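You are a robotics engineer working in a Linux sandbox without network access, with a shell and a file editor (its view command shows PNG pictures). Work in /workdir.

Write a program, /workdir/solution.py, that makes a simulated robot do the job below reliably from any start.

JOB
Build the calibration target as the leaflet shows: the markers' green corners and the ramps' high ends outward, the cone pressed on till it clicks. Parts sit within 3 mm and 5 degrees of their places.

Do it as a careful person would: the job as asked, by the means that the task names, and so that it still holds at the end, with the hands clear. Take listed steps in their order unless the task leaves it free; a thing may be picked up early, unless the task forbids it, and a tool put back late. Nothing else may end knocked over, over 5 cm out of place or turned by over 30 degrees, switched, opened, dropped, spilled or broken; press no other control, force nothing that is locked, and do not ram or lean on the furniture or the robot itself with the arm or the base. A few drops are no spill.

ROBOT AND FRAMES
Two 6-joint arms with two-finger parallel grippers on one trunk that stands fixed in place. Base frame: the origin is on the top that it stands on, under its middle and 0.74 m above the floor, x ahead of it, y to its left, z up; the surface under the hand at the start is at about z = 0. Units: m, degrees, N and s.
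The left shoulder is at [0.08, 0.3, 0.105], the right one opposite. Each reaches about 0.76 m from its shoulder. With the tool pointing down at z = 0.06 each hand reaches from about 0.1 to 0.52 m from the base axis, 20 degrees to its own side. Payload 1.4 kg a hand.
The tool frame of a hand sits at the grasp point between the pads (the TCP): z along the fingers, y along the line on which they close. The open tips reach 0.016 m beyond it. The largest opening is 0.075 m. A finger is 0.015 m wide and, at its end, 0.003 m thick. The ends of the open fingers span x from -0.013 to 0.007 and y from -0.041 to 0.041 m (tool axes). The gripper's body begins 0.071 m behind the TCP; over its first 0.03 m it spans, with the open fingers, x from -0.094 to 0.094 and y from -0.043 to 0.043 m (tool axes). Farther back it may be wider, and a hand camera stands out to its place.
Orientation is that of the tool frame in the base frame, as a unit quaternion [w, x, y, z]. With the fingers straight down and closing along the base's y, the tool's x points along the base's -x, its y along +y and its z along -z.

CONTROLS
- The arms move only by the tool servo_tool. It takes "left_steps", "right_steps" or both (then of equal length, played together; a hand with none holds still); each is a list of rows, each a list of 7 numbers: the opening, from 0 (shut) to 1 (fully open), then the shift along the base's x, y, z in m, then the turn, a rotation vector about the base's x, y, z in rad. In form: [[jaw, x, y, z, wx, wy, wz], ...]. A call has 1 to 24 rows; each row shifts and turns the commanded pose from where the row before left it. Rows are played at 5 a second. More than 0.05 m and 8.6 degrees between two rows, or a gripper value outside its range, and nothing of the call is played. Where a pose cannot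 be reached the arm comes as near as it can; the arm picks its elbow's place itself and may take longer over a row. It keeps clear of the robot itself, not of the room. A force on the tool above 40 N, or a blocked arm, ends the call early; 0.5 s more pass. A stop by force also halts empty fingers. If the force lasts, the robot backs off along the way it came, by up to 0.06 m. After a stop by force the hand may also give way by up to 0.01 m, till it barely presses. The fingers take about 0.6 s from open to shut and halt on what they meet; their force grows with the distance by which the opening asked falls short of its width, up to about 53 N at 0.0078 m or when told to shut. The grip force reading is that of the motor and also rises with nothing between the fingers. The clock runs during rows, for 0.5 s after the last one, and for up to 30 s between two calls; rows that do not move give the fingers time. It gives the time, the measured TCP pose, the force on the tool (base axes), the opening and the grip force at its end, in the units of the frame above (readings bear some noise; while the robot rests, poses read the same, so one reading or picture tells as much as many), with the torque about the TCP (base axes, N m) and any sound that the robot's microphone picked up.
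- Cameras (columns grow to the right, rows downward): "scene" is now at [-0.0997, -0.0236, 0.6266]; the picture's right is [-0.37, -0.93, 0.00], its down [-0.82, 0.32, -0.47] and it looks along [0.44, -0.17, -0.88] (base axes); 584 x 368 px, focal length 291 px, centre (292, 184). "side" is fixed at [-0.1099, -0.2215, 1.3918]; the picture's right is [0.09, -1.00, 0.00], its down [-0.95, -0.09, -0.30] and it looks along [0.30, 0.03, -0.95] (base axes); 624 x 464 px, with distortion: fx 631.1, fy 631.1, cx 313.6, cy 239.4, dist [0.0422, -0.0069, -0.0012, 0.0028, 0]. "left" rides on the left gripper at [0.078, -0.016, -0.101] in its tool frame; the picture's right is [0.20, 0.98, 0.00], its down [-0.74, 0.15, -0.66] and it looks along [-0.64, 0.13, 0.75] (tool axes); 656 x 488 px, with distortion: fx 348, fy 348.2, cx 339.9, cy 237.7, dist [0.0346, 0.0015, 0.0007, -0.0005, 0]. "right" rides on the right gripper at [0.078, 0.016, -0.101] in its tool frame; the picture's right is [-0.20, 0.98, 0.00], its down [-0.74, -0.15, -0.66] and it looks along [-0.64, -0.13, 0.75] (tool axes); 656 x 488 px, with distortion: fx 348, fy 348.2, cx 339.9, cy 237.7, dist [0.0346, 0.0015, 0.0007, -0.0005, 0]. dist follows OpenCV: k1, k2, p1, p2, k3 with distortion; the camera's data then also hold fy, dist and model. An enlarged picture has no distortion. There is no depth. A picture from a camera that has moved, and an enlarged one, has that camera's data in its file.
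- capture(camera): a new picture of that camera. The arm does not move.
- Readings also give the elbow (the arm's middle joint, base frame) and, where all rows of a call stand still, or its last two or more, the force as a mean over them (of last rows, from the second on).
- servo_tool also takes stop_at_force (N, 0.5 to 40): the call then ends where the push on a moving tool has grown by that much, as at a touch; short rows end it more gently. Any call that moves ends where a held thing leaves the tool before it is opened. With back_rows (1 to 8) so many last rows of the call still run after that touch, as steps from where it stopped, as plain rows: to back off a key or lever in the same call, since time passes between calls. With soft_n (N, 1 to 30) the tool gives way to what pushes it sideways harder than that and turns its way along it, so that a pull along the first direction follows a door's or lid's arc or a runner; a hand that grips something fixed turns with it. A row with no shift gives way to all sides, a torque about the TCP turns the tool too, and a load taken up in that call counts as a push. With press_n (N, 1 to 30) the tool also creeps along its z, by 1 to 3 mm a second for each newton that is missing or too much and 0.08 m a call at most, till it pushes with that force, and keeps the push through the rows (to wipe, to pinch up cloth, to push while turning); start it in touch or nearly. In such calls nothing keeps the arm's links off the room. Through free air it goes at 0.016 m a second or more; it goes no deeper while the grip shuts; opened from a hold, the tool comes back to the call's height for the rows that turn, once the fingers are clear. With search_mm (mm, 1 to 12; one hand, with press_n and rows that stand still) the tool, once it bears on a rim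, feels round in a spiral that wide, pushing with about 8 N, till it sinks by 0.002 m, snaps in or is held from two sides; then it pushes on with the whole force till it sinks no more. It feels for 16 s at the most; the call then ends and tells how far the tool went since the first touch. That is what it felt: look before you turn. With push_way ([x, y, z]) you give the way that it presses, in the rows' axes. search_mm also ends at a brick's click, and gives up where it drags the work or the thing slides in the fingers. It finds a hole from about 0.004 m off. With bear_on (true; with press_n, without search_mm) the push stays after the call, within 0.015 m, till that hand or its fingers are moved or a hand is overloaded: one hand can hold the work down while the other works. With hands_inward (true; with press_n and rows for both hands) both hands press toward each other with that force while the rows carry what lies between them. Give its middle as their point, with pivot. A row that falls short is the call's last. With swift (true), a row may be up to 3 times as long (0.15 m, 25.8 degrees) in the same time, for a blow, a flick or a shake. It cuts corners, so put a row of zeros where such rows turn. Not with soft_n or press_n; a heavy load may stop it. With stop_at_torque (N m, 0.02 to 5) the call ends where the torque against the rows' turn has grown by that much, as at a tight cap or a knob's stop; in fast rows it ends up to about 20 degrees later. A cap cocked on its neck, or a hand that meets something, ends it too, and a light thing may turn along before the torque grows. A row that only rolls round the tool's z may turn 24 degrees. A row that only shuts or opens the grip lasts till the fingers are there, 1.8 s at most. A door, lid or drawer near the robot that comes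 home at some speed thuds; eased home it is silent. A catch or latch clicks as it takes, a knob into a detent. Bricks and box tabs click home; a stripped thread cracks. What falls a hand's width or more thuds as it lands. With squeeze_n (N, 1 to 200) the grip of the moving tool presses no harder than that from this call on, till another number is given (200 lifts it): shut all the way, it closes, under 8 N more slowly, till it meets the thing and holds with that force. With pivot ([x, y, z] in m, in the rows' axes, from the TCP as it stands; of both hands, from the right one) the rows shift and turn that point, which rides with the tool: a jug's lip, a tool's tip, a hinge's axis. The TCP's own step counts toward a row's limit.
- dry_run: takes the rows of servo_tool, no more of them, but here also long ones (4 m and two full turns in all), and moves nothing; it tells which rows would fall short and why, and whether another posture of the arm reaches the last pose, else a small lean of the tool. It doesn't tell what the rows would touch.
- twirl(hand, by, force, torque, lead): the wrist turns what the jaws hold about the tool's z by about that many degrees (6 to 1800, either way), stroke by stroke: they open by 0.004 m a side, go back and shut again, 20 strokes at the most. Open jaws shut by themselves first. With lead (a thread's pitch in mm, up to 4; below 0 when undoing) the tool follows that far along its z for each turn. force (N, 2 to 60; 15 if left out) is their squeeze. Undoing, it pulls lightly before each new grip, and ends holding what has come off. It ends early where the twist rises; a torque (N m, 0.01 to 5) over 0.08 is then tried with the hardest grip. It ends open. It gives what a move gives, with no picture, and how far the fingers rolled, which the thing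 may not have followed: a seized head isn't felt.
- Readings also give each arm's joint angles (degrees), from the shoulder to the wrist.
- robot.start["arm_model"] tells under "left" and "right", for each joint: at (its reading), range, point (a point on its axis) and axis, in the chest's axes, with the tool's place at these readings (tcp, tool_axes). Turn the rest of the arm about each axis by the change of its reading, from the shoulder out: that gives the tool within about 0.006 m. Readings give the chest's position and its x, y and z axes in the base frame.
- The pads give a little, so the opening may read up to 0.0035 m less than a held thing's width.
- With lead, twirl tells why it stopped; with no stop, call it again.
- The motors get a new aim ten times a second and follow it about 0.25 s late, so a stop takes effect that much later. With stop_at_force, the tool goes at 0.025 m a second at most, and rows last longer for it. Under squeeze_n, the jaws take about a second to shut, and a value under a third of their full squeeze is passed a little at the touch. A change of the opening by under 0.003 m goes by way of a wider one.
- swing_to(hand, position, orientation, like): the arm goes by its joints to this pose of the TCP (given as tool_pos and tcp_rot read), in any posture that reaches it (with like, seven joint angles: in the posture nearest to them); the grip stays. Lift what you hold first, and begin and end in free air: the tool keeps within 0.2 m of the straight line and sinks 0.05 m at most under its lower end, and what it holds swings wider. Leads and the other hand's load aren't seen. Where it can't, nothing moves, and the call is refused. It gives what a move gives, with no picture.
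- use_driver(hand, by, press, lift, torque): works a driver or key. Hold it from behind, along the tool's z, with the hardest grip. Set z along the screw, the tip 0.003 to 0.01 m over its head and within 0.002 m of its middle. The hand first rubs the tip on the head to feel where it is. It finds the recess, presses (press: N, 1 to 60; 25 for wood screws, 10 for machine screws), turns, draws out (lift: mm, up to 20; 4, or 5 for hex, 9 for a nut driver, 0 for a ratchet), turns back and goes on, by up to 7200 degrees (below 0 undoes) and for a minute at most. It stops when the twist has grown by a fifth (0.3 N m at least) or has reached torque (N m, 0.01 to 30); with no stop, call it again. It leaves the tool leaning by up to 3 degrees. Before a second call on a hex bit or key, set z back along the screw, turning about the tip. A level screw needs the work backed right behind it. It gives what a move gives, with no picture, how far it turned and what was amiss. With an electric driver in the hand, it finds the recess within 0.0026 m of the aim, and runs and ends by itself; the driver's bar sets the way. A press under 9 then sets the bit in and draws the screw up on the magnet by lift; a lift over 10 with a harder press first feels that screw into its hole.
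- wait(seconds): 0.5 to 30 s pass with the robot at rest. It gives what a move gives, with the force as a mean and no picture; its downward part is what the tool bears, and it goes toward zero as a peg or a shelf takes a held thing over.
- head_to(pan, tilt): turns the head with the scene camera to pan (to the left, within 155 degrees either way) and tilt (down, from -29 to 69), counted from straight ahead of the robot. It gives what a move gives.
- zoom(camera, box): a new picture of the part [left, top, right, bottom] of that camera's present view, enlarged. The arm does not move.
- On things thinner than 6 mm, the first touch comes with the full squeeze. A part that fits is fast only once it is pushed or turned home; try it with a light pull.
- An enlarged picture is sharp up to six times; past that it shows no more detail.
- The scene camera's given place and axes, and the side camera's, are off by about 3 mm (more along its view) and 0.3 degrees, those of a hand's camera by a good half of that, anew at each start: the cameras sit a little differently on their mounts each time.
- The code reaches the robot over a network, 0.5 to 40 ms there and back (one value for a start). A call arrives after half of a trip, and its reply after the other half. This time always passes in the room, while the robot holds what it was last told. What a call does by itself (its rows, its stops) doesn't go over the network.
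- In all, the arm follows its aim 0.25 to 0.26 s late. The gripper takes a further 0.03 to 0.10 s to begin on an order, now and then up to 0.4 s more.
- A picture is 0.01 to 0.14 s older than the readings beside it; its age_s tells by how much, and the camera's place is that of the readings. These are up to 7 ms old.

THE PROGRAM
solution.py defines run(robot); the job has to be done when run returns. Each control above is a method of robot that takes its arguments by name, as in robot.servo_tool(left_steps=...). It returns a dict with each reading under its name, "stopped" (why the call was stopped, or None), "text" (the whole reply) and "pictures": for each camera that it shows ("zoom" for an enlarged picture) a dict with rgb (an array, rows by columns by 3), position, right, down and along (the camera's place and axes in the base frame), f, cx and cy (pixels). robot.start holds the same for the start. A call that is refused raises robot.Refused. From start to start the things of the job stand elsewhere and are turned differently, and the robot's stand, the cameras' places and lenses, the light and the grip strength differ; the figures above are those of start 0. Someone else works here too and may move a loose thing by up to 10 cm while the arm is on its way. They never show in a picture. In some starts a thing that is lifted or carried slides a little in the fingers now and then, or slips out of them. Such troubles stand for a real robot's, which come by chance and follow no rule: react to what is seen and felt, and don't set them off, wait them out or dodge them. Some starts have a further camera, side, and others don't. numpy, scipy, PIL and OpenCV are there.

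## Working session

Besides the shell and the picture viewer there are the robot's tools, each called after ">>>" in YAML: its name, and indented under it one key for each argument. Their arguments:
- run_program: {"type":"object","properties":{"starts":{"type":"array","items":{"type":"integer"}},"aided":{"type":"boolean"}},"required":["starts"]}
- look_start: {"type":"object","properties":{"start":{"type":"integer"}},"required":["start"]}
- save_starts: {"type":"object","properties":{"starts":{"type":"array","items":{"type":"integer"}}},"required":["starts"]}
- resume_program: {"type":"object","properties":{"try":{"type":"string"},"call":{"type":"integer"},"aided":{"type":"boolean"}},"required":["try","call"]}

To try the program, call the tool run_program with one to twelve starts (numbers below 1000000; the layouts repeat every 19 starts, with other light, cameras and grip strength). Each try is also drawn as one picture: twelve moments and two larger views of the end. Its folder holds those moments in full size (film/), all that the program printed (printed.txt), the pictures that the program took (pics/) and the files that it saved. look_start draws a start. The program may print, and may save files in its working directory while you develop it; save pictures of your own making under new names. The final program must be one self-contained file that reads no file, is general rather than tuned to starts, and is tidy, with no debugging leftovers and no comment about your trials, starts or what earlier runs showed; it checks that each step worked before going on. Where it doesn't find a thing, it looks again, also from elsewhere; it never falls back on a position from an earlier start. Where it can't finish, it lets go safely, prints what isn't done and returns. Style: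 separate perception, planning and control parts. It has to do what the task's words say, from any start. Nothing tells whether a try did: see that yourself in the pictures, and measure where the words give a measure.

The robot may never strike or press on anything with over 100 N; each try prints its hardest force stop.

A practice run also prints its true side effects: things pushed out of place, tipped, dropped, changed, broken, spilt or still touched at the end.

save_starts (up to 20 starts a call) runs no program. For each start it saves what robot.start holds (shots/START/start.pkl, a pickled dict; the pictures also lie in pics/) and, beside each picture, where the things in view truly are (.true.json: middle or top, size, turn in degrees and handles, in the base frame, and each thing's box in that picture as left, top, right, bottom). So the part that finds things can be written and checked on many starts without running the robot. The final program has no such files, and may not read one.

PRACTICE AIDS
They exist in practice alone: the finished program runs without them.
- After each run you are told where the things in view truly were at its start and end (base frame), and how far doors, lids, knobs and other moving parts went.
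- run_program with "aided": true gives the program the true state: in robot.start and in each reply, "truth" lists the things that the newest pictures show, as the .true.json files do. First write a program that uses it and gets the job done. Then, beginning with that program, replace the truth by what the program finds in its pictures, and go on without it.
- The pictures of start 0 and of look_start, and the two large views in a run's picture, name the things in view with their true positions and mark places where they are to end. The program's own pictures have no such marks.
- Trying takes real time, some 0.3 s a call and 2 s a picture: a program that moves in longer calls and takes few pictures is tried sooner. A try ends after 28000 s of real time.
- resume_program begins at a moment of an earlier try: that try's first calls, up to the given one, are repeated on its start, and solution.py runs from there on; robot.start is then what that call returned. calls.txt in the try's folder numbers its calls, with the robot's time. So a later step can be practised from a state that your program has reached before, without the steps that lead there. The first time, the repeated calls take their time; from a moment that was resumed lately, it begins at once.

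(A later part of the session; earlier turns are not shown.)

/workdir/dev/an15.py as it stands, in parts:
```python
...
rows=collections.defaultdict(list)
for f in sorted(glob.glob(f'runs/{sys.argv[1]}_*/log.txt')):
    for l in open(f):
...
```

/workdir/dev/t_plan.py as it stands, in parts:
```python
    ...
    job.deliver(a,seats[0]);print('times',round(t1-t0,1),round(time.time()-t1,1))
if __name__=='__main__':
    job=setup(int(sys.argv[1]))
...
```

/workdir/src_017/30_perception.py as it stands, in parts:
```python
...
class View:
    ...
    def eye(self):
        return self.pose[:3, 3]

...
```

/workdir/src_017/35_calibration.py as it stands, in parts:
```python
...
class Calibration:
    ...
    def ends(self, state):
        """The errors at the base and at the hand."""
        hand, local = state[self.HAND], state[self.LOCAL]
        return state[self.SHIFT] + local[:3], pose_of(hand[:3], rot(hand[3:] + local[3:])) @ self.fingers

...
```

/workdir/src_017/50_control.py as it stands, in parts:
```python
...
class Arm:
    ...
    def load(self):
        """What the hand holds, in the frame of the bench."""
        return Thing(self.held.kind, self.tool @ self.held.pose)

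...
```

>>> run_program:
  starts: [60,61,62,63,64,65,66,67,68,69,70,71]

```text
start 60: the program ran to its end; ended at 700 s after 570 calls; force stops 0; side effects: none; picture: runs/017_start60/film.png
truly, at the start (base frame, m): medium ball post middle [0.282, 0.143, 0.044], turned -90.0 degrees; short ball post middle [0.222, 0.027, 0.034], turned -90.0 degrees; short ball post middle [0.222, 0.143, 0.034], turned -90.0 degrees; tall ball post middle [0.282, 0.027, 0.054], turned -90.0 degrees; medium ball post middle [0.222, 0.085, 0.044], turned -90.0 degrees; tall ball post middle [0.282, 0.085, 0.054], turned -90.0 degrees; corner marker middle [0.226, -0.425, 0.02], turned -90.0 degrees; corner marker middle [0.226, -0.495, 0.02], turned 0.0 degrees; corner marker middle [0.298, -0.425, 0.02], turned 0.0 degrees; corner marker middle [0.298, -0.565, 0.02], turned 180.0 degrees; ramp block middle [0.226, -0.565, 0.029], turned -90.0 degrees; ramp block middle [0.298, -0.495, 0.029], turned 0.0 degrees; steel spindle middle [0.365, 0.015, 0.038], turned -90.0 degrees; large step disc middle [0.419, -0.531, 0.006], turned -81.0 degrees; medium step disc middle [0.425, 0.115, 0.006], turned -101.0 degrees; small step disc middle [0.445, -0.436, 0.006], turned -103.0 degrees
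truly, at the end (base frame, m): medium ball post middle [0.227, -0.142, 0.052], turned -135.0 degrees; short ball post middle [0.227, -0.258, 0.042], turned -89.0 degrees; short ball post middle [0.227, -0.2, 0.042], turned -165.0 degrees; tall ball post middle [0.343, -0.258, 0.062], turned -150.0 degrees; medium ball post middle [0.343, -0.2, 0.052], turned 180.0 degrees; tall ball post middle [0.343, -0.142, 0.062], turned -120.0 degrees; corner marker middle [0.227, -0.084, 0.028], turned -90.0 degrees; corner marker middle [0.343, -0.084, 0.028], turned 180.0 degrees; corner marker middle [0.343, -0.316, 0.028], turned 90.0 degrees; corner marker middle [0.227, -0.316, 0.028], turned 0.0 degrees; ramp block middle [0.285, -0.084, 0.037], turned -91.0 degrees; ramp block middle [0.285, -0.316, 0.037], turned 90.0 degrees; steel spindle middle [0.285, -0.2, 0.046], turned -105.0 degrees; large step disc middle [0.285, -0.2, 0.036], turned -37.0 degrees; medium step disc middle [0.285, -0.2, 0.048], turned -139.0 degrees; small step disc middle [0.285, -0.201, 0.06], turned -43.0 degrees
Setback: the medium step disc is not where it was
The target is built.

start 61: the program ran to its end; ended at 675 s after 531 calls; force stops 0; side effects: none; picture: runs/017_start61/film.png
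truly, at the start (base frame, m): medium ball post middle [0.282, 0.143, 0.044], turned -90.0 degrees; short ball post middle [0.222, 0.027, 0.034], turned -90.0 degrees; short ball post middle [0.222, 0.143, 0.034], turned -90.0 degrees; tall ball post middle [0.282, 0.027, 0.054], turned -90.0 degrees; medium ball post middle [0.222, 0.085, 0.044], turned -90.0 degrees; tall ball post middle [0.282, 0.085, 0.054], turned -90.0 degrees; corner marker middle [0.226, -0.425, 0.02], turned -90.0 degrees; corner marker middle [0.226, -0.495, 0.02], turned 0.0 degrees; corner marker middle [0.298, -0.425, 0.02], turned 0.0 degrees; corner marker middle [0.298, -0.565, 0.02], turned 180.0 degrees; ramp block middle [0.226, -0.565, 0.029], turned -90.0 degrees; ramp block middle [0.298, -0.495, 0.029], turned 0.0 degrees; steel spindle middle [0.365, 0.015, 0.038], turned -90.0 degrees; large step disc middle [0.446, -0.512, 0.006], turned -104.0 degrees; medium step disc middle [0.382, 0.077, 0.006], turned -106.0 degrees; small step disc middle [0.383, -0.375, 0.006], turned -124.0 degrees
truly, at the end (base frame, m): medium ball post middle [0.227, -0.142, 0.052], turned -120.0 degrees; short ball post middle [0.227, -0.258, 0.042], turned 165.0 degrees; short ball post middle [0.227, -0.2, 0.042], turned -165.0 degrees; tall ball post middle [0.343, -0.258, 0.062], turned -151.0 degrees; medium ball post middle [0.343, -0.2, 0.052], turned -104.0 degrees; tall ball post middle [0.343, -0.142, 0.062], turned -120.0 degrees; corner marker middle [0.227, -0.084, 0.028], turned -90.0 degrees; corner marker middle [0.343, -0.084, 0.028], turned 180.0 degrees; corner marker middle [0.343, -0.316, 0.028], turned 90.0 degrees; corner marker middle [0.227, -0.316, 0.028],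 turned 0.0 degrees; ramp block middle [0.285, -0.084, 0.037], turned -91.0 degrees; ramp block middle [0.285, -0.316, 0.037], turned 90.0 degrees; steel spindle middle [0.285, -0.2, 0.046], turned -104.0 degrees; large step disc middle [0.285, -0.2, 0.036], turned -44.0 degrees; medium step disc middle [0.285, -0.2, 0.048], turned -150.0 degrees; small step disc middle [0.285, -0.2, 0.06], turned 26.0 degrees
The target is built.

start 62: the program ran to its end; ended at 643 s after 503 calls; force stops 0; side effects: none; picture: runs/017_start62/film.png
truly, at the start (base frame, m): medium ball post middle [0.282, 0.143, 0.044], turned -90.0 degrees; short ball post middle [0.222, 0.027, 0.034], turned -90.0 degrees; short ball post middle [0.222, 0.143, 0.034], turned -90.0 degrees; tall ball post middle [0.282, 0.027, 0.054], turned -90.0 degrees; medium ball post middle [0.222, 0.085, 0.044], turned -90.0 degrees; tall ball post middle [0.282, 0.085, 0.054], turned -90.0 degrees; corner marker middle [0.226, -0.425, 0.02], turned -90.0 degrees; corner marker middle [0.226, -0.495, 0.02], turned 0.0 degrees; corner marker middle [0.298, -0.425, 0.02], turned 0.0 degrees; corner marker middle [0.298, -0.565, 0.02], turned 180.0 degrees; ramp block middle [0.226, -0.565, 0.029], turned -90.0 degrees; ramp block middle [0.298, -0.495, 0.029], turned 0.0 degrees; steel spindle middle [0.365, 0.015, 0.038], turned -90.0 degrees; large step disc middle [0.458, -0.506, 0.006], turned -94.0 degrees; medium step disc middle [0.435, -0.031, 0.006], turned -80.0 degrees; small step disc middle [0.397, -0.338, 0.006], turned -70.0 degrees
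truly, at the end (base frame, m): medium ball post middle [0.227, -0.142, 0.052], turned -135.0 degrees; short ball post middle [0.227, -0.2, 0.042], turned -150.0 degrees; short ball post middle [0.227, -0.258, 0.042], turned 45.0 degrees; tall ball post middle [0.343, -0.258, 0.062], turned -165.0 degrees; medium ball post middle [0.343, -0.2, 0.052], turned 180.0 degrees; tall ball post middle [0.343, -0.142, 0.062], turned -119.0 degrees; corner marker middle [0.227, -0.316, 0.028], turned -1.0 degrees; corner marker middle [0.343, -0.084, 0.028], turned -180.0 degrees; corner marker middle [0.343, -0.316, 0.028], turned 90.0 degrees; corner marker middle [0.227, -0.084, 0.028], turned -88.0 degrees; ramp block middle [0.285, -0.084, 0.037], turned -91.0 degrees; ramp block middle [0.285, -0.316, 0.037], turned 90.0 degrees; steel spindle middle [0.285, -0.2, 0.046], turned -105.0 degrees; large step disc middle [0.285, -0.2, 0.036], turned -27.0 degrees; medium step disc middle [0.285, -0.2, 0.048], turned -79.0 degrees; small step disc middle [0.285, -0.2, 0.06], turned -70.0 degrees
Setback: the large step disc is not where it was
The target is built.

start 63: the program ran to its end; ended at 644 s after 492 calls; force stops 0; side effects: none; picture: runs/017_start63/film.png
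truly, at the start (base frame, m): medium ball post middle [0.282, 0.143, 0.044], turned -90.0 degrees; short ball post middle [0.222, 0.027, 0.034], turned -90.0 degrees; short ball post middle [0.222, 0.143, 0.034], turned -90.0 degrees; tall ball post middle [0.282, 0.027, 0.054], turned -90.0 degrees; medium ball post middle [0.222, 0.085, 0.044], turned -90.0 degrees; tall ball post middle [0.282, 0.085, 0.054], turned -90.0 degrees; corner marker middle [0.226, -0.425, 0.02], turned -90.0 degrees; corner marker middle [0.226, -0.495, 0.02], turned 0.0 degrees; corner marker middle [0.298, -0.425, 0.02], turned 0.0 degrees; corner marker middle [0.298, -0.565, 0.02], turned 180.0 degrees; ramp block middle [0.226, -0.565, 0.029], turned -90.0 degrees; ramp block middle [0.298, -0.495, 0.029], turned 0.0 degrees; steel spindle middle [0.365, 0.015, 0.038], turned -90.0 degrees; large step disc middle [0.497, -0.423, 0.006], turned -113.0 degrees; medium step disc middle [0.374, 0.098, 0.006], turned -63.0 degrees; small step disc middle [0.437, -0.343, 0.006], turned -111.0 degrees
truly, at the end (base frame, m): medium ball post middle [0.227, -0.142, 0.052], turned -120.0 degrees; short ball post middle [0.227, -0.2, 0.042], turned -151.0 degrees; short ball post middle [0.227, -0.258, 0.042], turned 44.0 degrees; tall ball post middle [0.343, -0.258, 0.062], turned -165.0 degrees; medium ball post middle [0.343, -0.2, 0.052], turned -119.0 degrees; tall ball post middle [0.343, -0.142, 0.062], turned -120.0 degrees; corner marker middle [0.227, -0.316, 0.028], turned 0.0 degrees; corner marker middle [0.343, -0.084, 0.028], turned 180.0 degrees; corner marker middle [0.343, -0.316, 0.028], turned 90.0 degrees; corner marker middle [0.227, -0.084, 0.028], turned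 -91.0 degrees; ramp block middle [0.285, -0.084, 0.037], turned -91.0 degrees; ramp block middle [0.285, -0.316, 0.037], turned 90.0 degrees; steel spindle middle [0.285, -0.2, 0.046], turned -120.0 degrees; large step disc middle [0.285, -0.2, 0.036], turned -83.0 degrees; medium step disc middle [0.285, -0.2, 0.048], turned -108.0 degrees; small step disc middle [0.285, -0.2, 0.06], turned -50.0 degrees
The target is built.

start 64: the program ran to its end; ended at 682 s after 557 calls; force stops 0; side effects: none; picture: runs/017_start64/film.png
truly, at the start (base frame, m): medium ball post middle [0.282, 0.143, 0.044], turned -90.0 degrees; short ball post middle [0.222, 0.027, 0.034], turned -90.0 degrees; short ball post middle [0.222, 0.143, 0.034], turned -90.0 degrees; tall ball post middle [0.282, 0.027, 0.054], turned -90.0 degrees; medium ball post middle [0.222, 0.085, 0.044], turned -90.0 degrees; tall ball post middle [0.282, 0.085, 0.054], turned -90.0 degrees; corner marker middle [0.226, -0.425, 0.02], turned -90.0 degrees; corner marker middle [0.226, -0.495, 0.02], turned 0.0 degrees; corner marker middle [0.298, -0.425, 0.02], turned 0.0 degrees; corner marker middle [0.298, -0.565, 0.02], turned 180.0 degrees; ramp block middle [0.226, -0.565, 0.029], turned -90.0 degrees; ramp block middle [0.298, -0.495, 0.029], turned 0.0 degrees; steel spindle middle [0.365, 0.015, 0.038], turned -90.0 degrees; large step disc middle [0.482, -0.503, 0.006], turned -115.0 degrees; medium step disc middle [0.433, 0.076, 0.006], turned -75.0 degrees; small step disc middle [0.445, -0.333, 0.006], turned -64.0 degrees
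truly, at the end (base frame, m): medium ball post middle [0.227, -0.142, 0.052], turned -135.0 degrees; short ball post middle [0.227, -0.258, 0.042], turned -91.0 degrees; short ball post middle [0.227, -0.2, 0.042], turned -166.0 degrees; tall ball post middle [0.343, -0.258, 0.062], turned -166.0 degrees; medium ball post middle [0.343, -0.2, 0.052], turned -105.0 degrees; tall ball post middle [0.343, -0.142, 0.062], turned -120.0 degrees; corner marker middle [0.343, -0.316, 0.028], turned 90.0 degrees; corner marker middle [0.343, -0.084, 0.028], turned 180.0 degrees; corner marker middle [0.227, -0.316, 0.028], turned 0.0 degrees; corner marker middle [0.227, -0.084, 0.028], turned -90.0 degrees; ramp block middle [0.285, -0.084, 0.037], turned -91.0 degrees; ramp block middle [0.285, -0.316, 0.037], turned 90.0 degrees; steel spindle middle [0.285, -0.2, 0.046], turned -121.0 degrees; large step disc middle [0.285, -0.2, 0.036], turned -68.0 degrees; medium step disc middle [0.285, -0.2, 0.048], turned -135.0 degrees; small step disc middle [0.285, -0.201, 0.06], turned -19.0 degrees
Setback: the right arm stopped short: stopped in row 9 (right hand): the held thing left the tool; the commanded pose is now the measured one
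The target is built.

start 65: the program ran to its end; ended at 621 s after 497 calls; force stops 0; side effects: none; picture: runs/017_start65/film.png
truly, at the start (base frame, m): medium ball post middle [0.282, 0.143, 0.044], turned -90.0 degrees; short ball post middle [0.222, 0.027, 0.034], turned -90.0 degrees; short ball post middle [0.222, 0.143, 0.034], turned -90.0 degrees; tall ball post middle [0.282, 0.027, 0.054], turned -90.0 degrees; medium ball post middle [0.222, 0.085, 0.044], turned -90.0 degrees; tall ball post middle [0.282, 0.085, 0.054], turned -90.0 degrees; corner marker middle [0.226, -0.425, 0.02], turned -90.0 degrees; corner marker middle [0.226, -0.495, 0.02], turned 0.0 degrees; corner marker middle [0.298, -0.425, 0.02], turned 0.0 degrees; corner marker middle [0.298, -0.565, 0.02], turned 180.0 degrees; ramp block middle [0.226, -0.565, 0.029], turned -90.0 degrees; ramp block middle [0.298, -0.495, 0.029], turned 0.0 degrees; steel spindle middle [0.365, 0.015, 0.038], turned -90.0 degrees; large step disc middle [0.395, -0.498, 0.006], turned -84.0 degrees; medium step disc middle [0.454, 0.025, 0.006], turned -58.0 degrees; small step disc middle [0.409, -0.419, 0.006], turned -84.0 degrees
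truly, at the end (base frame, m): medium ball post middle [0.227, -0.142, 0.052], turned -120.0 degrees; short ball post middle [0.227, -0.258, 0.042], turned -90.0 degrees; short ball post middle [0.227, -0.2, 0.042], turned -165.0 degrees; tall ball post middle [0.343, -0.258, 0.062], turned -166.0 degrees; medium ball post middle [0.343, -0.2, 0.052], turned -105.0 degrees; tall ball post middle [0.343, -0.142, 0.062], turned -120.0 degrees; corner marker middle [0.227, -0.084, 0.028], turned -90.0 degrees; corner marker middle [0.343, -0.084, 0.028], turned -180.0 degrees; corner marker middle [0.343, -0.316, 0.028], turned 90.0 degrees; corner marker middle [0.227, -0.316, 0.028], turned 0.0 degrees; ramp block middle [0.285, -0.084, 0.037], turned -91.0 degrees; ramp block middle [0.285, -0.316, 0.037], turned 90.0 degrees; steel spindle middle [0.285, -0.2, 0.046], turned -120.0 degrees; large step disc middle [0.285, -0.2, 0.036], turned -10.0 degrees; medium step disc middle [0.285, -0.2, 0.048], turned -73.0 degrees; small step disc middle [0.285, -0.2, 0.06], turned -24.0 degrees
The target is built.

start 66: the program ran to its end; ended at 657 s after 531 calls; force stops 0; side effects: none; picture: runs/017_start66/film.png
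truly, at the start (base frame, m): medium ball post middle [0.282, 0.143, 0.044], turned -90.0 degrees; short ball post middle [0.222, 0.027, 0.034], turned -90.0 degrees; short ball post middle [0.222, 0.143, 0.034], turned -90.0 degrees; tall ball post middle [0.282, 0.027, 0.054], turned -90.0 degrees; medium ball post middle [0.222, 0.085, 0.044], turned -90.0 degrees; tall ball post middle [0.282, 0.085, 0.054], turned -90.0 degrees; corner marker middle [0.226, -0.425, 0.02], turned -90.0 degrees; corner marker middle [0.226, -0.495, 0.02], turned 0.0 degrees; corner marker middle [0.298, -0.425, 0.02], turned 0.0 degrees; corner marker middle [0.298, -0.565, 0.02], turned 180.0 degrees; ramp block middle [0.226, -0.565, 0.029], turned -90.0 degrees; ramp block middle [0.298, -0.495, 0.029], turned 0.0 degrees; steel spindle middle [0.365, 0.015, 0.038], turned -90.0 degrees; large step disc middle [0.387, -0.544, 0.006], turned -70.0 degrees; medium step disc middle [0.469, 0.055, 0.006], turned -126.0 degrees; small step disc middle [0.42, -0.334, 0.006], turned -77.0 degrees
truly, at the end (base frame, m): medium ball post middle [0.227, -0.142, 0.052], turned -136.0 degrees; short ball post middle [0.227, -0.258, 0.042], turned -89.0 degrees; short ball post middle [0.227, -0.2, 0.042], turned -165.0 degrees; tall ball post middle [0.343, -0.258, 0.062], turned -166.0 degrees; medium ball post middle [0.343, -0.2, 0.052], turned -120.0 degrees; tall ball post middle [0.343, -0.142, 0.062], turned -120.0 degrees; corner marker middle [0.227, -0.084, 0.028], turned -90.0 degrees; corner marker middle [0.343, -0.084, 0.028], turned 180.0 degrees; corner marker middle [0.343, -0.316, 0.028], turned 91.0 degrees; corner marker middle [0.227, -0.316, 0.028], turned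 0.0 degrees; ramp block middle [0.285, -0.084, 0.037], turned -91.0 degrees; ramp block middle [0.285, -0.316, 0.037], turned 90.0 degrees; steel spindle middle [0.285, -0.2, 0.046], turned -121.0 degrees; large step disc middle [0.285, -0.201, 0.036], turned -10.0 degrees; medium step disc middle [0.285, -0.2, 0.048], turned -156.0 degrees; small step disc middle [0.285, -0.2, 0.06], turned 13.0 degrees
The target is built.

start 67: the program ran to its end; ended at 656 s after 539 calls; force stops 0; side effects: none; picture: runs/017_start67/film.png
truly, at the start (base frame, m): medium ball post middle [0.282, 0.143, 0.044], turned -90.0 degrees; short ball post middle [0.222, 0.027, 0.034], turned -90.0 degrees; short ball post middle [0.222, 0.143, 0.034], turned -90.0 degrees; tall ball post middle [0.282, 0.027, 0.054], turned -90.0 degrees; medium ball post middle [0.222, 0.085, 0.044], turned -90.0 degrees; tall ball post middle [0.282, 0.085, 0.054], turned -90.0 degrees; corner marker middle [0.226, -0.425, 0.02], turned -90.0 degrees; corner marker middle [0.226, -0.495, 0.02], turned 0.0 degrees; corner marker middle [0.298, -0.425, 0.02], turned 0.0 degrees; corner marker middle [0.298, -0.565, 0.02], turned 180.0 degrees; ramp block middle [0.226, -0.565, 0.029], turned -90.0 degrees; ramp block middle [0.298, -0.495, 0.029], turned 0.0 degrees; steel spindle middle [0.365, 0.015, 0.038], turned -90.0 degrees; large step disc middle [0.495, -0.422, 0.006], turned -107.0 degrees; medium step disc middle [0.385, 0.087, 0.006], turned -89.0 degrees; small step disc middle [0.404, -0.423, 0.006], turned -67.0 degrees
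truly, at the end (base frame, m): medium ball post middle [0.227, -0.142, 0.052], turned -120.0 degrees; short ball post middle [0.227, -0.258, 0.042], turned -90.0 degrees; short ball post middle [0.227, -0.2, 0.042], turned -165.0 degrees; tall ball post middle [0.343, -0.258, 0.062], turned -150.0 degrees; medium ball post middle [0.343, -0.2, 0.052], turned 180.0 degrees; tall ball post middle [0.343, -0.142, 0.062], turned -120.0 degrees; corner marker middle [0.343, -0.316, 0.028], turned 90.0 degrees; corner marker middle [0.343, -0.084, 0.028], turned 180.0 degrees; corner marker middle [0.227, -0.316, 0.028], turned 0.0 degrees; corner marker middle [0.227, -0.084, 0.028], turned -91.0 degrees; ramp block middle [0.285, -0.084, 0.037], turned -91.0 degrees; ramp block middle [0.285, -0.316, 0.037], turned 90.0 degrees; steel spindle middle [0.285, -0.2, 0.046], turned -104.0 degrees; large step disc middle [0.285, -0.2, 0.036], turned -61.0 degrees; medium step disc middle [0.285, -0.2, 0.048], turned -133.0 degrees; small step disc middle [0.285, -0.2, 0.06], turned -6.0 degrees
The target is built.

start 68: the program ran to its end; ended at 650 s after 522 calls; force stops 0; side effects: none; picture: runs/017_start68/film.png
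truly, at the start (base frame, m): medium ball post middle [0.282, 0.143, 0.044], turned -90.0 degrees; short ball post middle [0.222, 0.027, 0.034], turned -90.0 degrees; short ball post middle [0.222, 0.143, 0.034], turned -90.0 degrees; tall ball post middle [0.282, 0.027, 0.054], turned -90.0 degrees; medium ball post middle [0.222, 0.085, 0.044], turned -90.0 degrees; tall ball post middle [0.282, 0.085, 0.054], turned -90.0 degrees; corner marker middle [0.226, -0.425, 0.02], turned -90.0 degrees; corner marker middle [0.226, -0.495, 0.02], turned 0.0 degrees; corner marker middle [0.298, -0.425, 0.02], turned 0.0 degrees; corner marker middle [0.298, -0.565, 0.02], turned 180.0 degrees; ramp block middle [0.226, -0.565, 0.029], turned -90.0 degrees; ramp block middle [0.298, -0.495, 0.029], turned 0.0 degrees; steel spindle middle [0.365, 0.015, 0.038], turned -90.0 degrees; large step disc middle [0.382, -0.526, 0.006], turned -80.0 degrees; medium step disc middle [0.454, -0.013, 0.006], turned -123.0 degrees; small step disc middle [0.394, -0.394, 0.006], turned -69.0 degrees
truly, at the end (base frame, m): medium ball post middle [0.227, -0.142, 0.052], turned -120.0 degrees; short ball post middle [0.227, -0.2, 0.042], turned -89.0 degrees; short ball post middle [0.227, -0.258, 0.042], turned 46.0 degrees; tall ball post middle [0.343, -0.258, 0.062], turned -150.0 degrees; medium ball post middle [0.343, -0.2, 0.052], turned -180.0 degrees; tall ball post middle [0.343, -0.142, 0.062], turned -120.0 degrees; corner marker middle [0.227, -0.084, 0.028], turned -90.0 degrees; corner marker middle [0.343, -0.084, 0.028], turned -180.0 degrees; corner marker middle [0.343, -0.316, 0.028], turned 90.0 degrees; corner marker middle [0.227, -0.316, 0.028], turned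 0.0 degrees; ramp block middle [0.285, -0.084, 0.037], turned -90.0 degrees; ramp block middle [0.285, -0.316, 0.037], turned 90.0 degrees; steel spindle middle [0.285, -0.2, 0.046], turned -105.0 degrees; large step disc middle [0.285, -0.201, 0.036], turned -21.0 degrees; medium step disc middle [0.285, -0.2, 0.048], turned -123.0 degrees; small step disc middle [0.285, -0.201, 0.06], turned -24.0 degrees
The target is built.

start 69: the program ran to its end; ended at 827 s after 621 calls; force stops 0; side effects: none; picture: runs/017_start69/film.png
truly, at the start (base frame, m): medium ball post middle [0.282, 0.143, 0.044], turned -90.0 degrees; short ball post middle [0.222, 0.027, 0.034], turned -90.0 degrees; short ball post middle [0.222, 0.143, 0.034], turned -90.0 degrees; tall ball post middle [0.282, 0.027, 0.054], turned -90.0 degrees; medium ball post middle [0.222, 0.085, 0.044], turned -90.0 degrees; tall ball post middle [0.282, 0.085, 0.054], turned -90.0 degrees; corner marker middle [0.226, -0.425, 0.02], turned -90.0 degrees; corner marker middle [0.226, -0.495, 0.02], turned 0.0 degrees; corner marker middle [0.298, -0.425, 0.02], turned 0.0 degrees; corner marker middle [0.298, -0.565, 0.02], turned 180.0 degrees; ramp block middle [0.226, -0.565, 0.029], turned -90.0 degrees; ramp block middle [0.298, -0.495, 0.029], turned 0.0 degrees; steel spindle middle [0.365, 0.015, 0.038], turned -90.0 degrees; large step disc middle [0.397, -0.548, 0.006], turned -55.0 degrees; medium step disc middle [0.462, 0.086, 0.006], turned -81.0 degrees; small step disc middle [0.392, -0.433, 0.006], turned -114.0 degrees
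truly, at the end (base frame, m): medium ball post middle [0.227, -0.142, 0.052], turned -135.0 degrees; short ball post middle [0.227, -0.258, 0.042], turned -121.0 degrees; short ball post middle [0.227, -0.2, 0.042], turned -89.0 degrees; tall ball post middle [0.343, -0.142, 0.062], turned -120.0 degrees; medium ball post middle [0.343, -0.2, 0.052], turned -105.0 degrees; tall ball post middle [0.343, -0.258, 0.062], turned -150.0 degrees; corner marker middle [0.227, -0.084, 0.028], turned -90.0 degrees; corner marker middle [0.343, -0.084, 0.028], turned 180.0 degrees; corner marker middle [0.343, -0.316, 0.028], turned 90.0 degrees; corner marker middle [0.227, -0.316, 0.028], turned 0.0 degrees; ramp block middle [0.285, -0.084, 0.037], turned -91.0 degrees; ramp block middle [0.285, -0.316, 0.037], turned 90.0 degrees; steel spindle middle [0.285, -0.2, 0.046], turned -120.0 degrees; large step disc middle [0.285, -0.2, 0.036], turned 5.0 degrees; medium step disc middle [0.285, -0.2, 0.048], turned -100.0 degrees; small step disc middle [0.285, -0.2, 0.06], turned -38.0 degrees
Setback: the medium step disc is not where it was
Setback: the yellow ball post is not where it was
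Setback: the yellow ball post is not where it was
The target is built.

start 70: the program ran to its end; ended at 667 s after 532 calls; force stops 0; side effects: none; picture: runs/017_start70/film.png
truly, at the start (base frame, m): medium ball post middle [0.282, 0.143, 0.044], turned -90.0 degrees; short ball post middle [0.222, 0.027, 0.034], turned -90.0 degrees; short ball post middle [0.222, 0.143, 0.034], turned -90.0 degrees; tall ball post middle [0.282, 0.027, 0.054], turned -90.0 degrees; medium ball post middle [0.222, 0.085, 0.044], turned -90.0 degrees; tall ball post middle [0.282, 0.085, 0.054], turned -90.0 degrees; corner marker middle [0.226, -0.425, 0.02], turned -90.0 degrees; corner marker middle [0.226, -0.495, 0.02], turned 0.0 degrees; corner marker middle [0.298, -0.425, 0.02], turned 0.0 degrees; corner marker middle [0.298, -0.565, 0.02], turned 180.0 degrees; ramp block middle [0.226, -0.565, 0.029], turned -90.0 degrees; ramp block middle [0.298, -0.495, 0.029], turned 0.0 degrees; steel spindle middle [0.365, 0.015, 0.038], turned -90.0 degrees; large step disc middle [0.409, -0.51, 0.006], turned -106.0 degrees; medium step disc middle [0.358, 0.099, 0.006], turned -73.0 degrees; small step disc middle [0.374, -0.433, 0.006], turned -93.0 degrees
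truly, at the end (base frame, m): medium ball post middle [0.227, -0.142, 0.052], turned -120.0 degrees; short ball post middle [0.227, -0.258, 0.042], turned -89.0 degrees; short ball post middle [0.227, -0.2, 0.042], turned -165.0 degrees; tall ball post middle [0.343, -0.258, 0.062], turned -150.0 degrees; medium ball post middle [0.343, -0.2, 0.052], turned 180.0 degrees; tall ball post middle [0.343, -0.142, 0.062], turned -120.0 degrees; corner marker middle [0.227, -0.316, 0.028], turned 0.0 degrees; corner marker middle [0.343, -0.084, 0.028], turned 180.0 degrees; corner marker middle [0.343, -0.316, 0.028], turned 90.0 degrees; corner marker middle [0.227, -0.084, 0.028], turned -90.0 degrees; ramp block middle [0.285, -0.084, 0.037], turned -90.0 degrees; ramp block middle [0.285, -0.316, 0.037], turned 91.0 degrees; steel spindle middle [0.285, -0.2, 0.046], turned -103.0 degrees; large step disc middle [0.285, -0.2, 0.036], turned -58.0 degrees; medium step disc middle [0.286, -0.2, 0.048], turned -133.0 degrees; small step disc middle [0.285, -0.2, 0.06], turned -107.0 degrees
Setback: the large step disc is not where it was
The target is built.

start 71: the program ran to its end; ended at 648 s after 518 calls; force stops 0; side effects: none; picture: runs/017_start71/film.png
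truly, at the start (base frame, m): medium ball post middle [0.282, 0.143, 0.044], turned -90.0 degrees; short ball post middle [0.222, 0.027, 0.034], turned -90.0 degrees; short ball post middle [0.222, 0.143, 0.034], turned -90.0 degrees; tall ball post middle [0.282, 0.027, 0.054], turned -90.0 degrees; medium ball post middle [0.222, 0.085, 0.044], turned -90.0 degrees; tall ball post middle [0.282, 0.085, 0.054], turned -90.0 degrees; corner marker middle [0.226, -0.425, 0.02], turned -90.0 degrees; corner marker middle [0.226, -0.495, 0.02], turned 0.0 degrees; corner marker middle [0.298, -0.425, 0.02], turned 0.0 degrees; corner marker middle [0.298, -0.565, 0.02], turned 180.0 degrees; ramp block middle [0.226, -0.565, 0.029], turned -90.0 degrees; ramp block middle [0.298, -0.495, 0.029], turned 0.0 degrees; steel spindle middle [0.365, 0.015, 0.038], turned -90.0 degrees; large step disc middle [0.415, -0.532, 0.006], turned -102.0 degrees; medium step disc middle [0.485, 0.078, 0.006], turned -66.0 degrees; small step disc middle [0.446, -0.437, 0.006], turned -124.0 degrees
truly, at the end (base frame, m): medium ball post middle [0.227, -0.142, 0.052], turned -135.0 degrees; short ball post middle [0.227, -0.2, 0.042], turned -15.0 degrees; short ball post middle [0.227, -0.258, 0.042], turned 29.0 degrees; tall ball post middle [0.343, -0.142, 0.062], turned -120.0 degrees; medium ball post middle [0.343, -0.2, 0.052], turned -90.0 degrees; tall ball post middle [0.343, -0.258, 0.062], turned -135.0 degrees; corner marker middle [0.227, -0.084, 0.028], turned -90.0 degrees; corner marker middle [0.343, -0.084, 0.028], turned 180.0 degrees; corner marker middle [0.343, -0.316, 0.028], turned 91.0 degrees; corner marker middle [0.227, -0.316, 0.028], turned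 0.0 degrees; ramp block middle [0.285, -0.084, 0.037], turned -91.0 degrees; ramp block middle [0.285, -0.316, 0.037], turned 91.0 degrees; steel spindle middle [0.285, -0.2, 0.046], turned -105.0 degrees; large step disc middle [0.285, -0.2, 0.036], turned -42.0 degrees; medium step disc middle [0.286, -0.2, 0.048], turned -96.0 degrees; small step disc middle [0.285, -0.199, 0.06], turned -48.0 degrees
The target is built.
```

```bash
cd /workdir; ls runs/017_start69 runs/017_start69/film; ls runs/017_start69/pics | wc -l; python3 -c "
from PIL import Image
print(Image.open('runs/017_start69/film.png').size)"; grep -n "scene" runs/017_start69/calls.txt | grep capture; sed -n 1,5p runs/017_start69/calls.txt | cut -c1-200
```

```text
runs/017_start69:
calls.txt
film
film.png
pics
printed.txt
solution.py

runs/017_start69/film:
00_0s.png
01_60s.png
02_84s.png
03_123s.png
04_167s.png
05_244s.png
06_305s.png
07_421s.png
08_538s.png
09_705s.png
10_782s.png
11_827s.png
636
(1280, 1000)
1 3.4 s servo_tool
2 6.6 s servo_tool
3 8.3 s servo_tool
4 10.5 s servo_tool
5 11.7 s head_to
```

View /workdir/runs/017_start69/film.png

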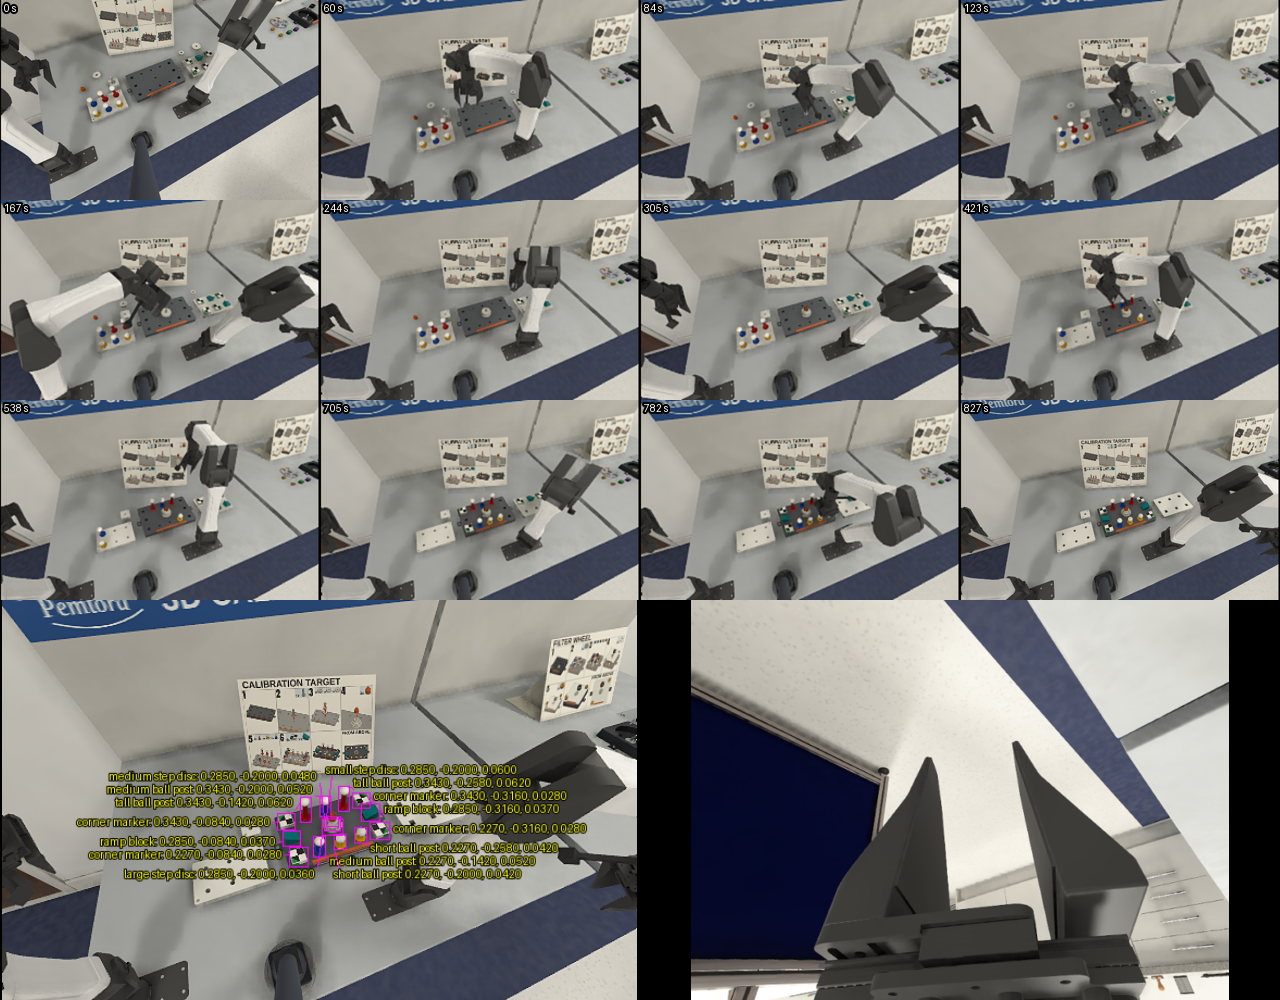

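```bash
cd /workdir && rm -f view/*; ls runs/017_start69/pics | grep -v json | grep scene; ls runs/017_start69/pics | grep -v json | tail -16; cat runs/017_start69/pics/$(ls runs/017_start69/pics | grep json | tail -1)
```

```text
000_scene.png
008_scene.png
111_scene.png
371_scene.png
397_scene.png
660_scene.png
644_right.png
646_zoom.png
647_right.png
650_zoom.png
651_right.png
654_right.png
660_scene.png
661_zoom.png
662_zoom.png
663_zoom.png
664_zoom.png
665_zoom.png
666_zoom.png
667_zoom.png
668_zoom.png
669_zoom.png
{"position": [-0.0879, -0.026, 0.6406], "right": [-0.3393, -0.9407, 0.0], "down": [-0.7244, 0.2613, -0.638], "along": [0.6002, -0.2165, -0.77], "f": 1057.7, "cx": -218.7, "cy": -293.5, "age_s": 0.024}
```

```bash
cd /workdir && cat > dev/ends.py <<'E'
import sys,glob,json,os,numpy as np,cv2
def mosaic(d,k,centre,size=(420,300),f=1100):
    fs=sorted(p for p in os.listdir(d) if p.endswith('.png')); fs.sort(key=lambda p:int(p.split('_')[0]))
    sc=[i for i,p in enumerate(fs) if 'scene' in p][k]
    out=np.zeros((size[1],size[0],3),np.uint8)
    for p in fs[sc+1:sc+14]:
        if 'zoom' not in p: break
        j=json.load(open(f'{d}/{p[:-4]}.json'))
        if j['position'][2]<0.55: break
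        R=np.c_[j['right'],j['down'],j['along']];l=(np.array(centre)-j['position'])@R;c=l[:2]/l[2]*f
        g=f/j['f'];M=np.c_[g*np.eye(2),np.array(size)/2-c-g*np.array([j['cx'],j['cy']])]
        im=cv2.imread(f'{d}/{p}');w=cv2.warpAffine(im,M,size);m=cv2.warpAffine(np.full(im.shape[:2],255,np.uint8),M,size)>250
        out[m]=w[m]
    return out
if __name__=='__main__':
    ims=[]
    for d in sorted(glob.glob(f'runs/{sys.argv[1]}_*')):
        im=mosaic(d+'/pics',-1,(.285,-.2,.04),(500,360),1300);cv2.putText(im,d.split('_')[1],(5,20),0,.7,(0,255,255),2);ims.append(im)
    while len(ims)%4: ims.append(ims[0]*0)
    cv2.imwrite('view/ends.png',np.vstack([np.hstack(ims[i:i+4]) for i in range(0,len(ims),4)]))
E
python3 dev/ends.py 017; python3 - <<'E'
import os,cv2,numpy as np
d='/workdir/runs/017_start69/pics'
fs=sorted(p for p in os.listdir(d) if p.endswith('.png'))
sel=[p for p in fs if 360<=int(p[:3])<=371 or 381<=int(p[:3])<=397 or 407<=int(p[:3])<=420]
print(sel)
ims=[]
for p in sel:
    im=cv2.resize(cv2.imread(f'{d}/{p}'),(400,298));cv2.putText(im,p,(5,20),0,.6,(0,255,255),2);ims.append(im)
while len(ims)%5: ims.append(ims[0]*0)
cv2.imwrite('/workdir/view/s69.png',np.vstack([np.hstack(ims[i:i+5]) for i in range(0,len(ims),5)]))
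E
```

```text
['362_right.png', '364_right.png', '371_scene.png', '382_left.png', '383_left.png', '389_right.png', '390_right.png', '397_scene.png', '408_left.png', '409_left.png', '415_right.png', '416_right.png', '418_right.png']
```

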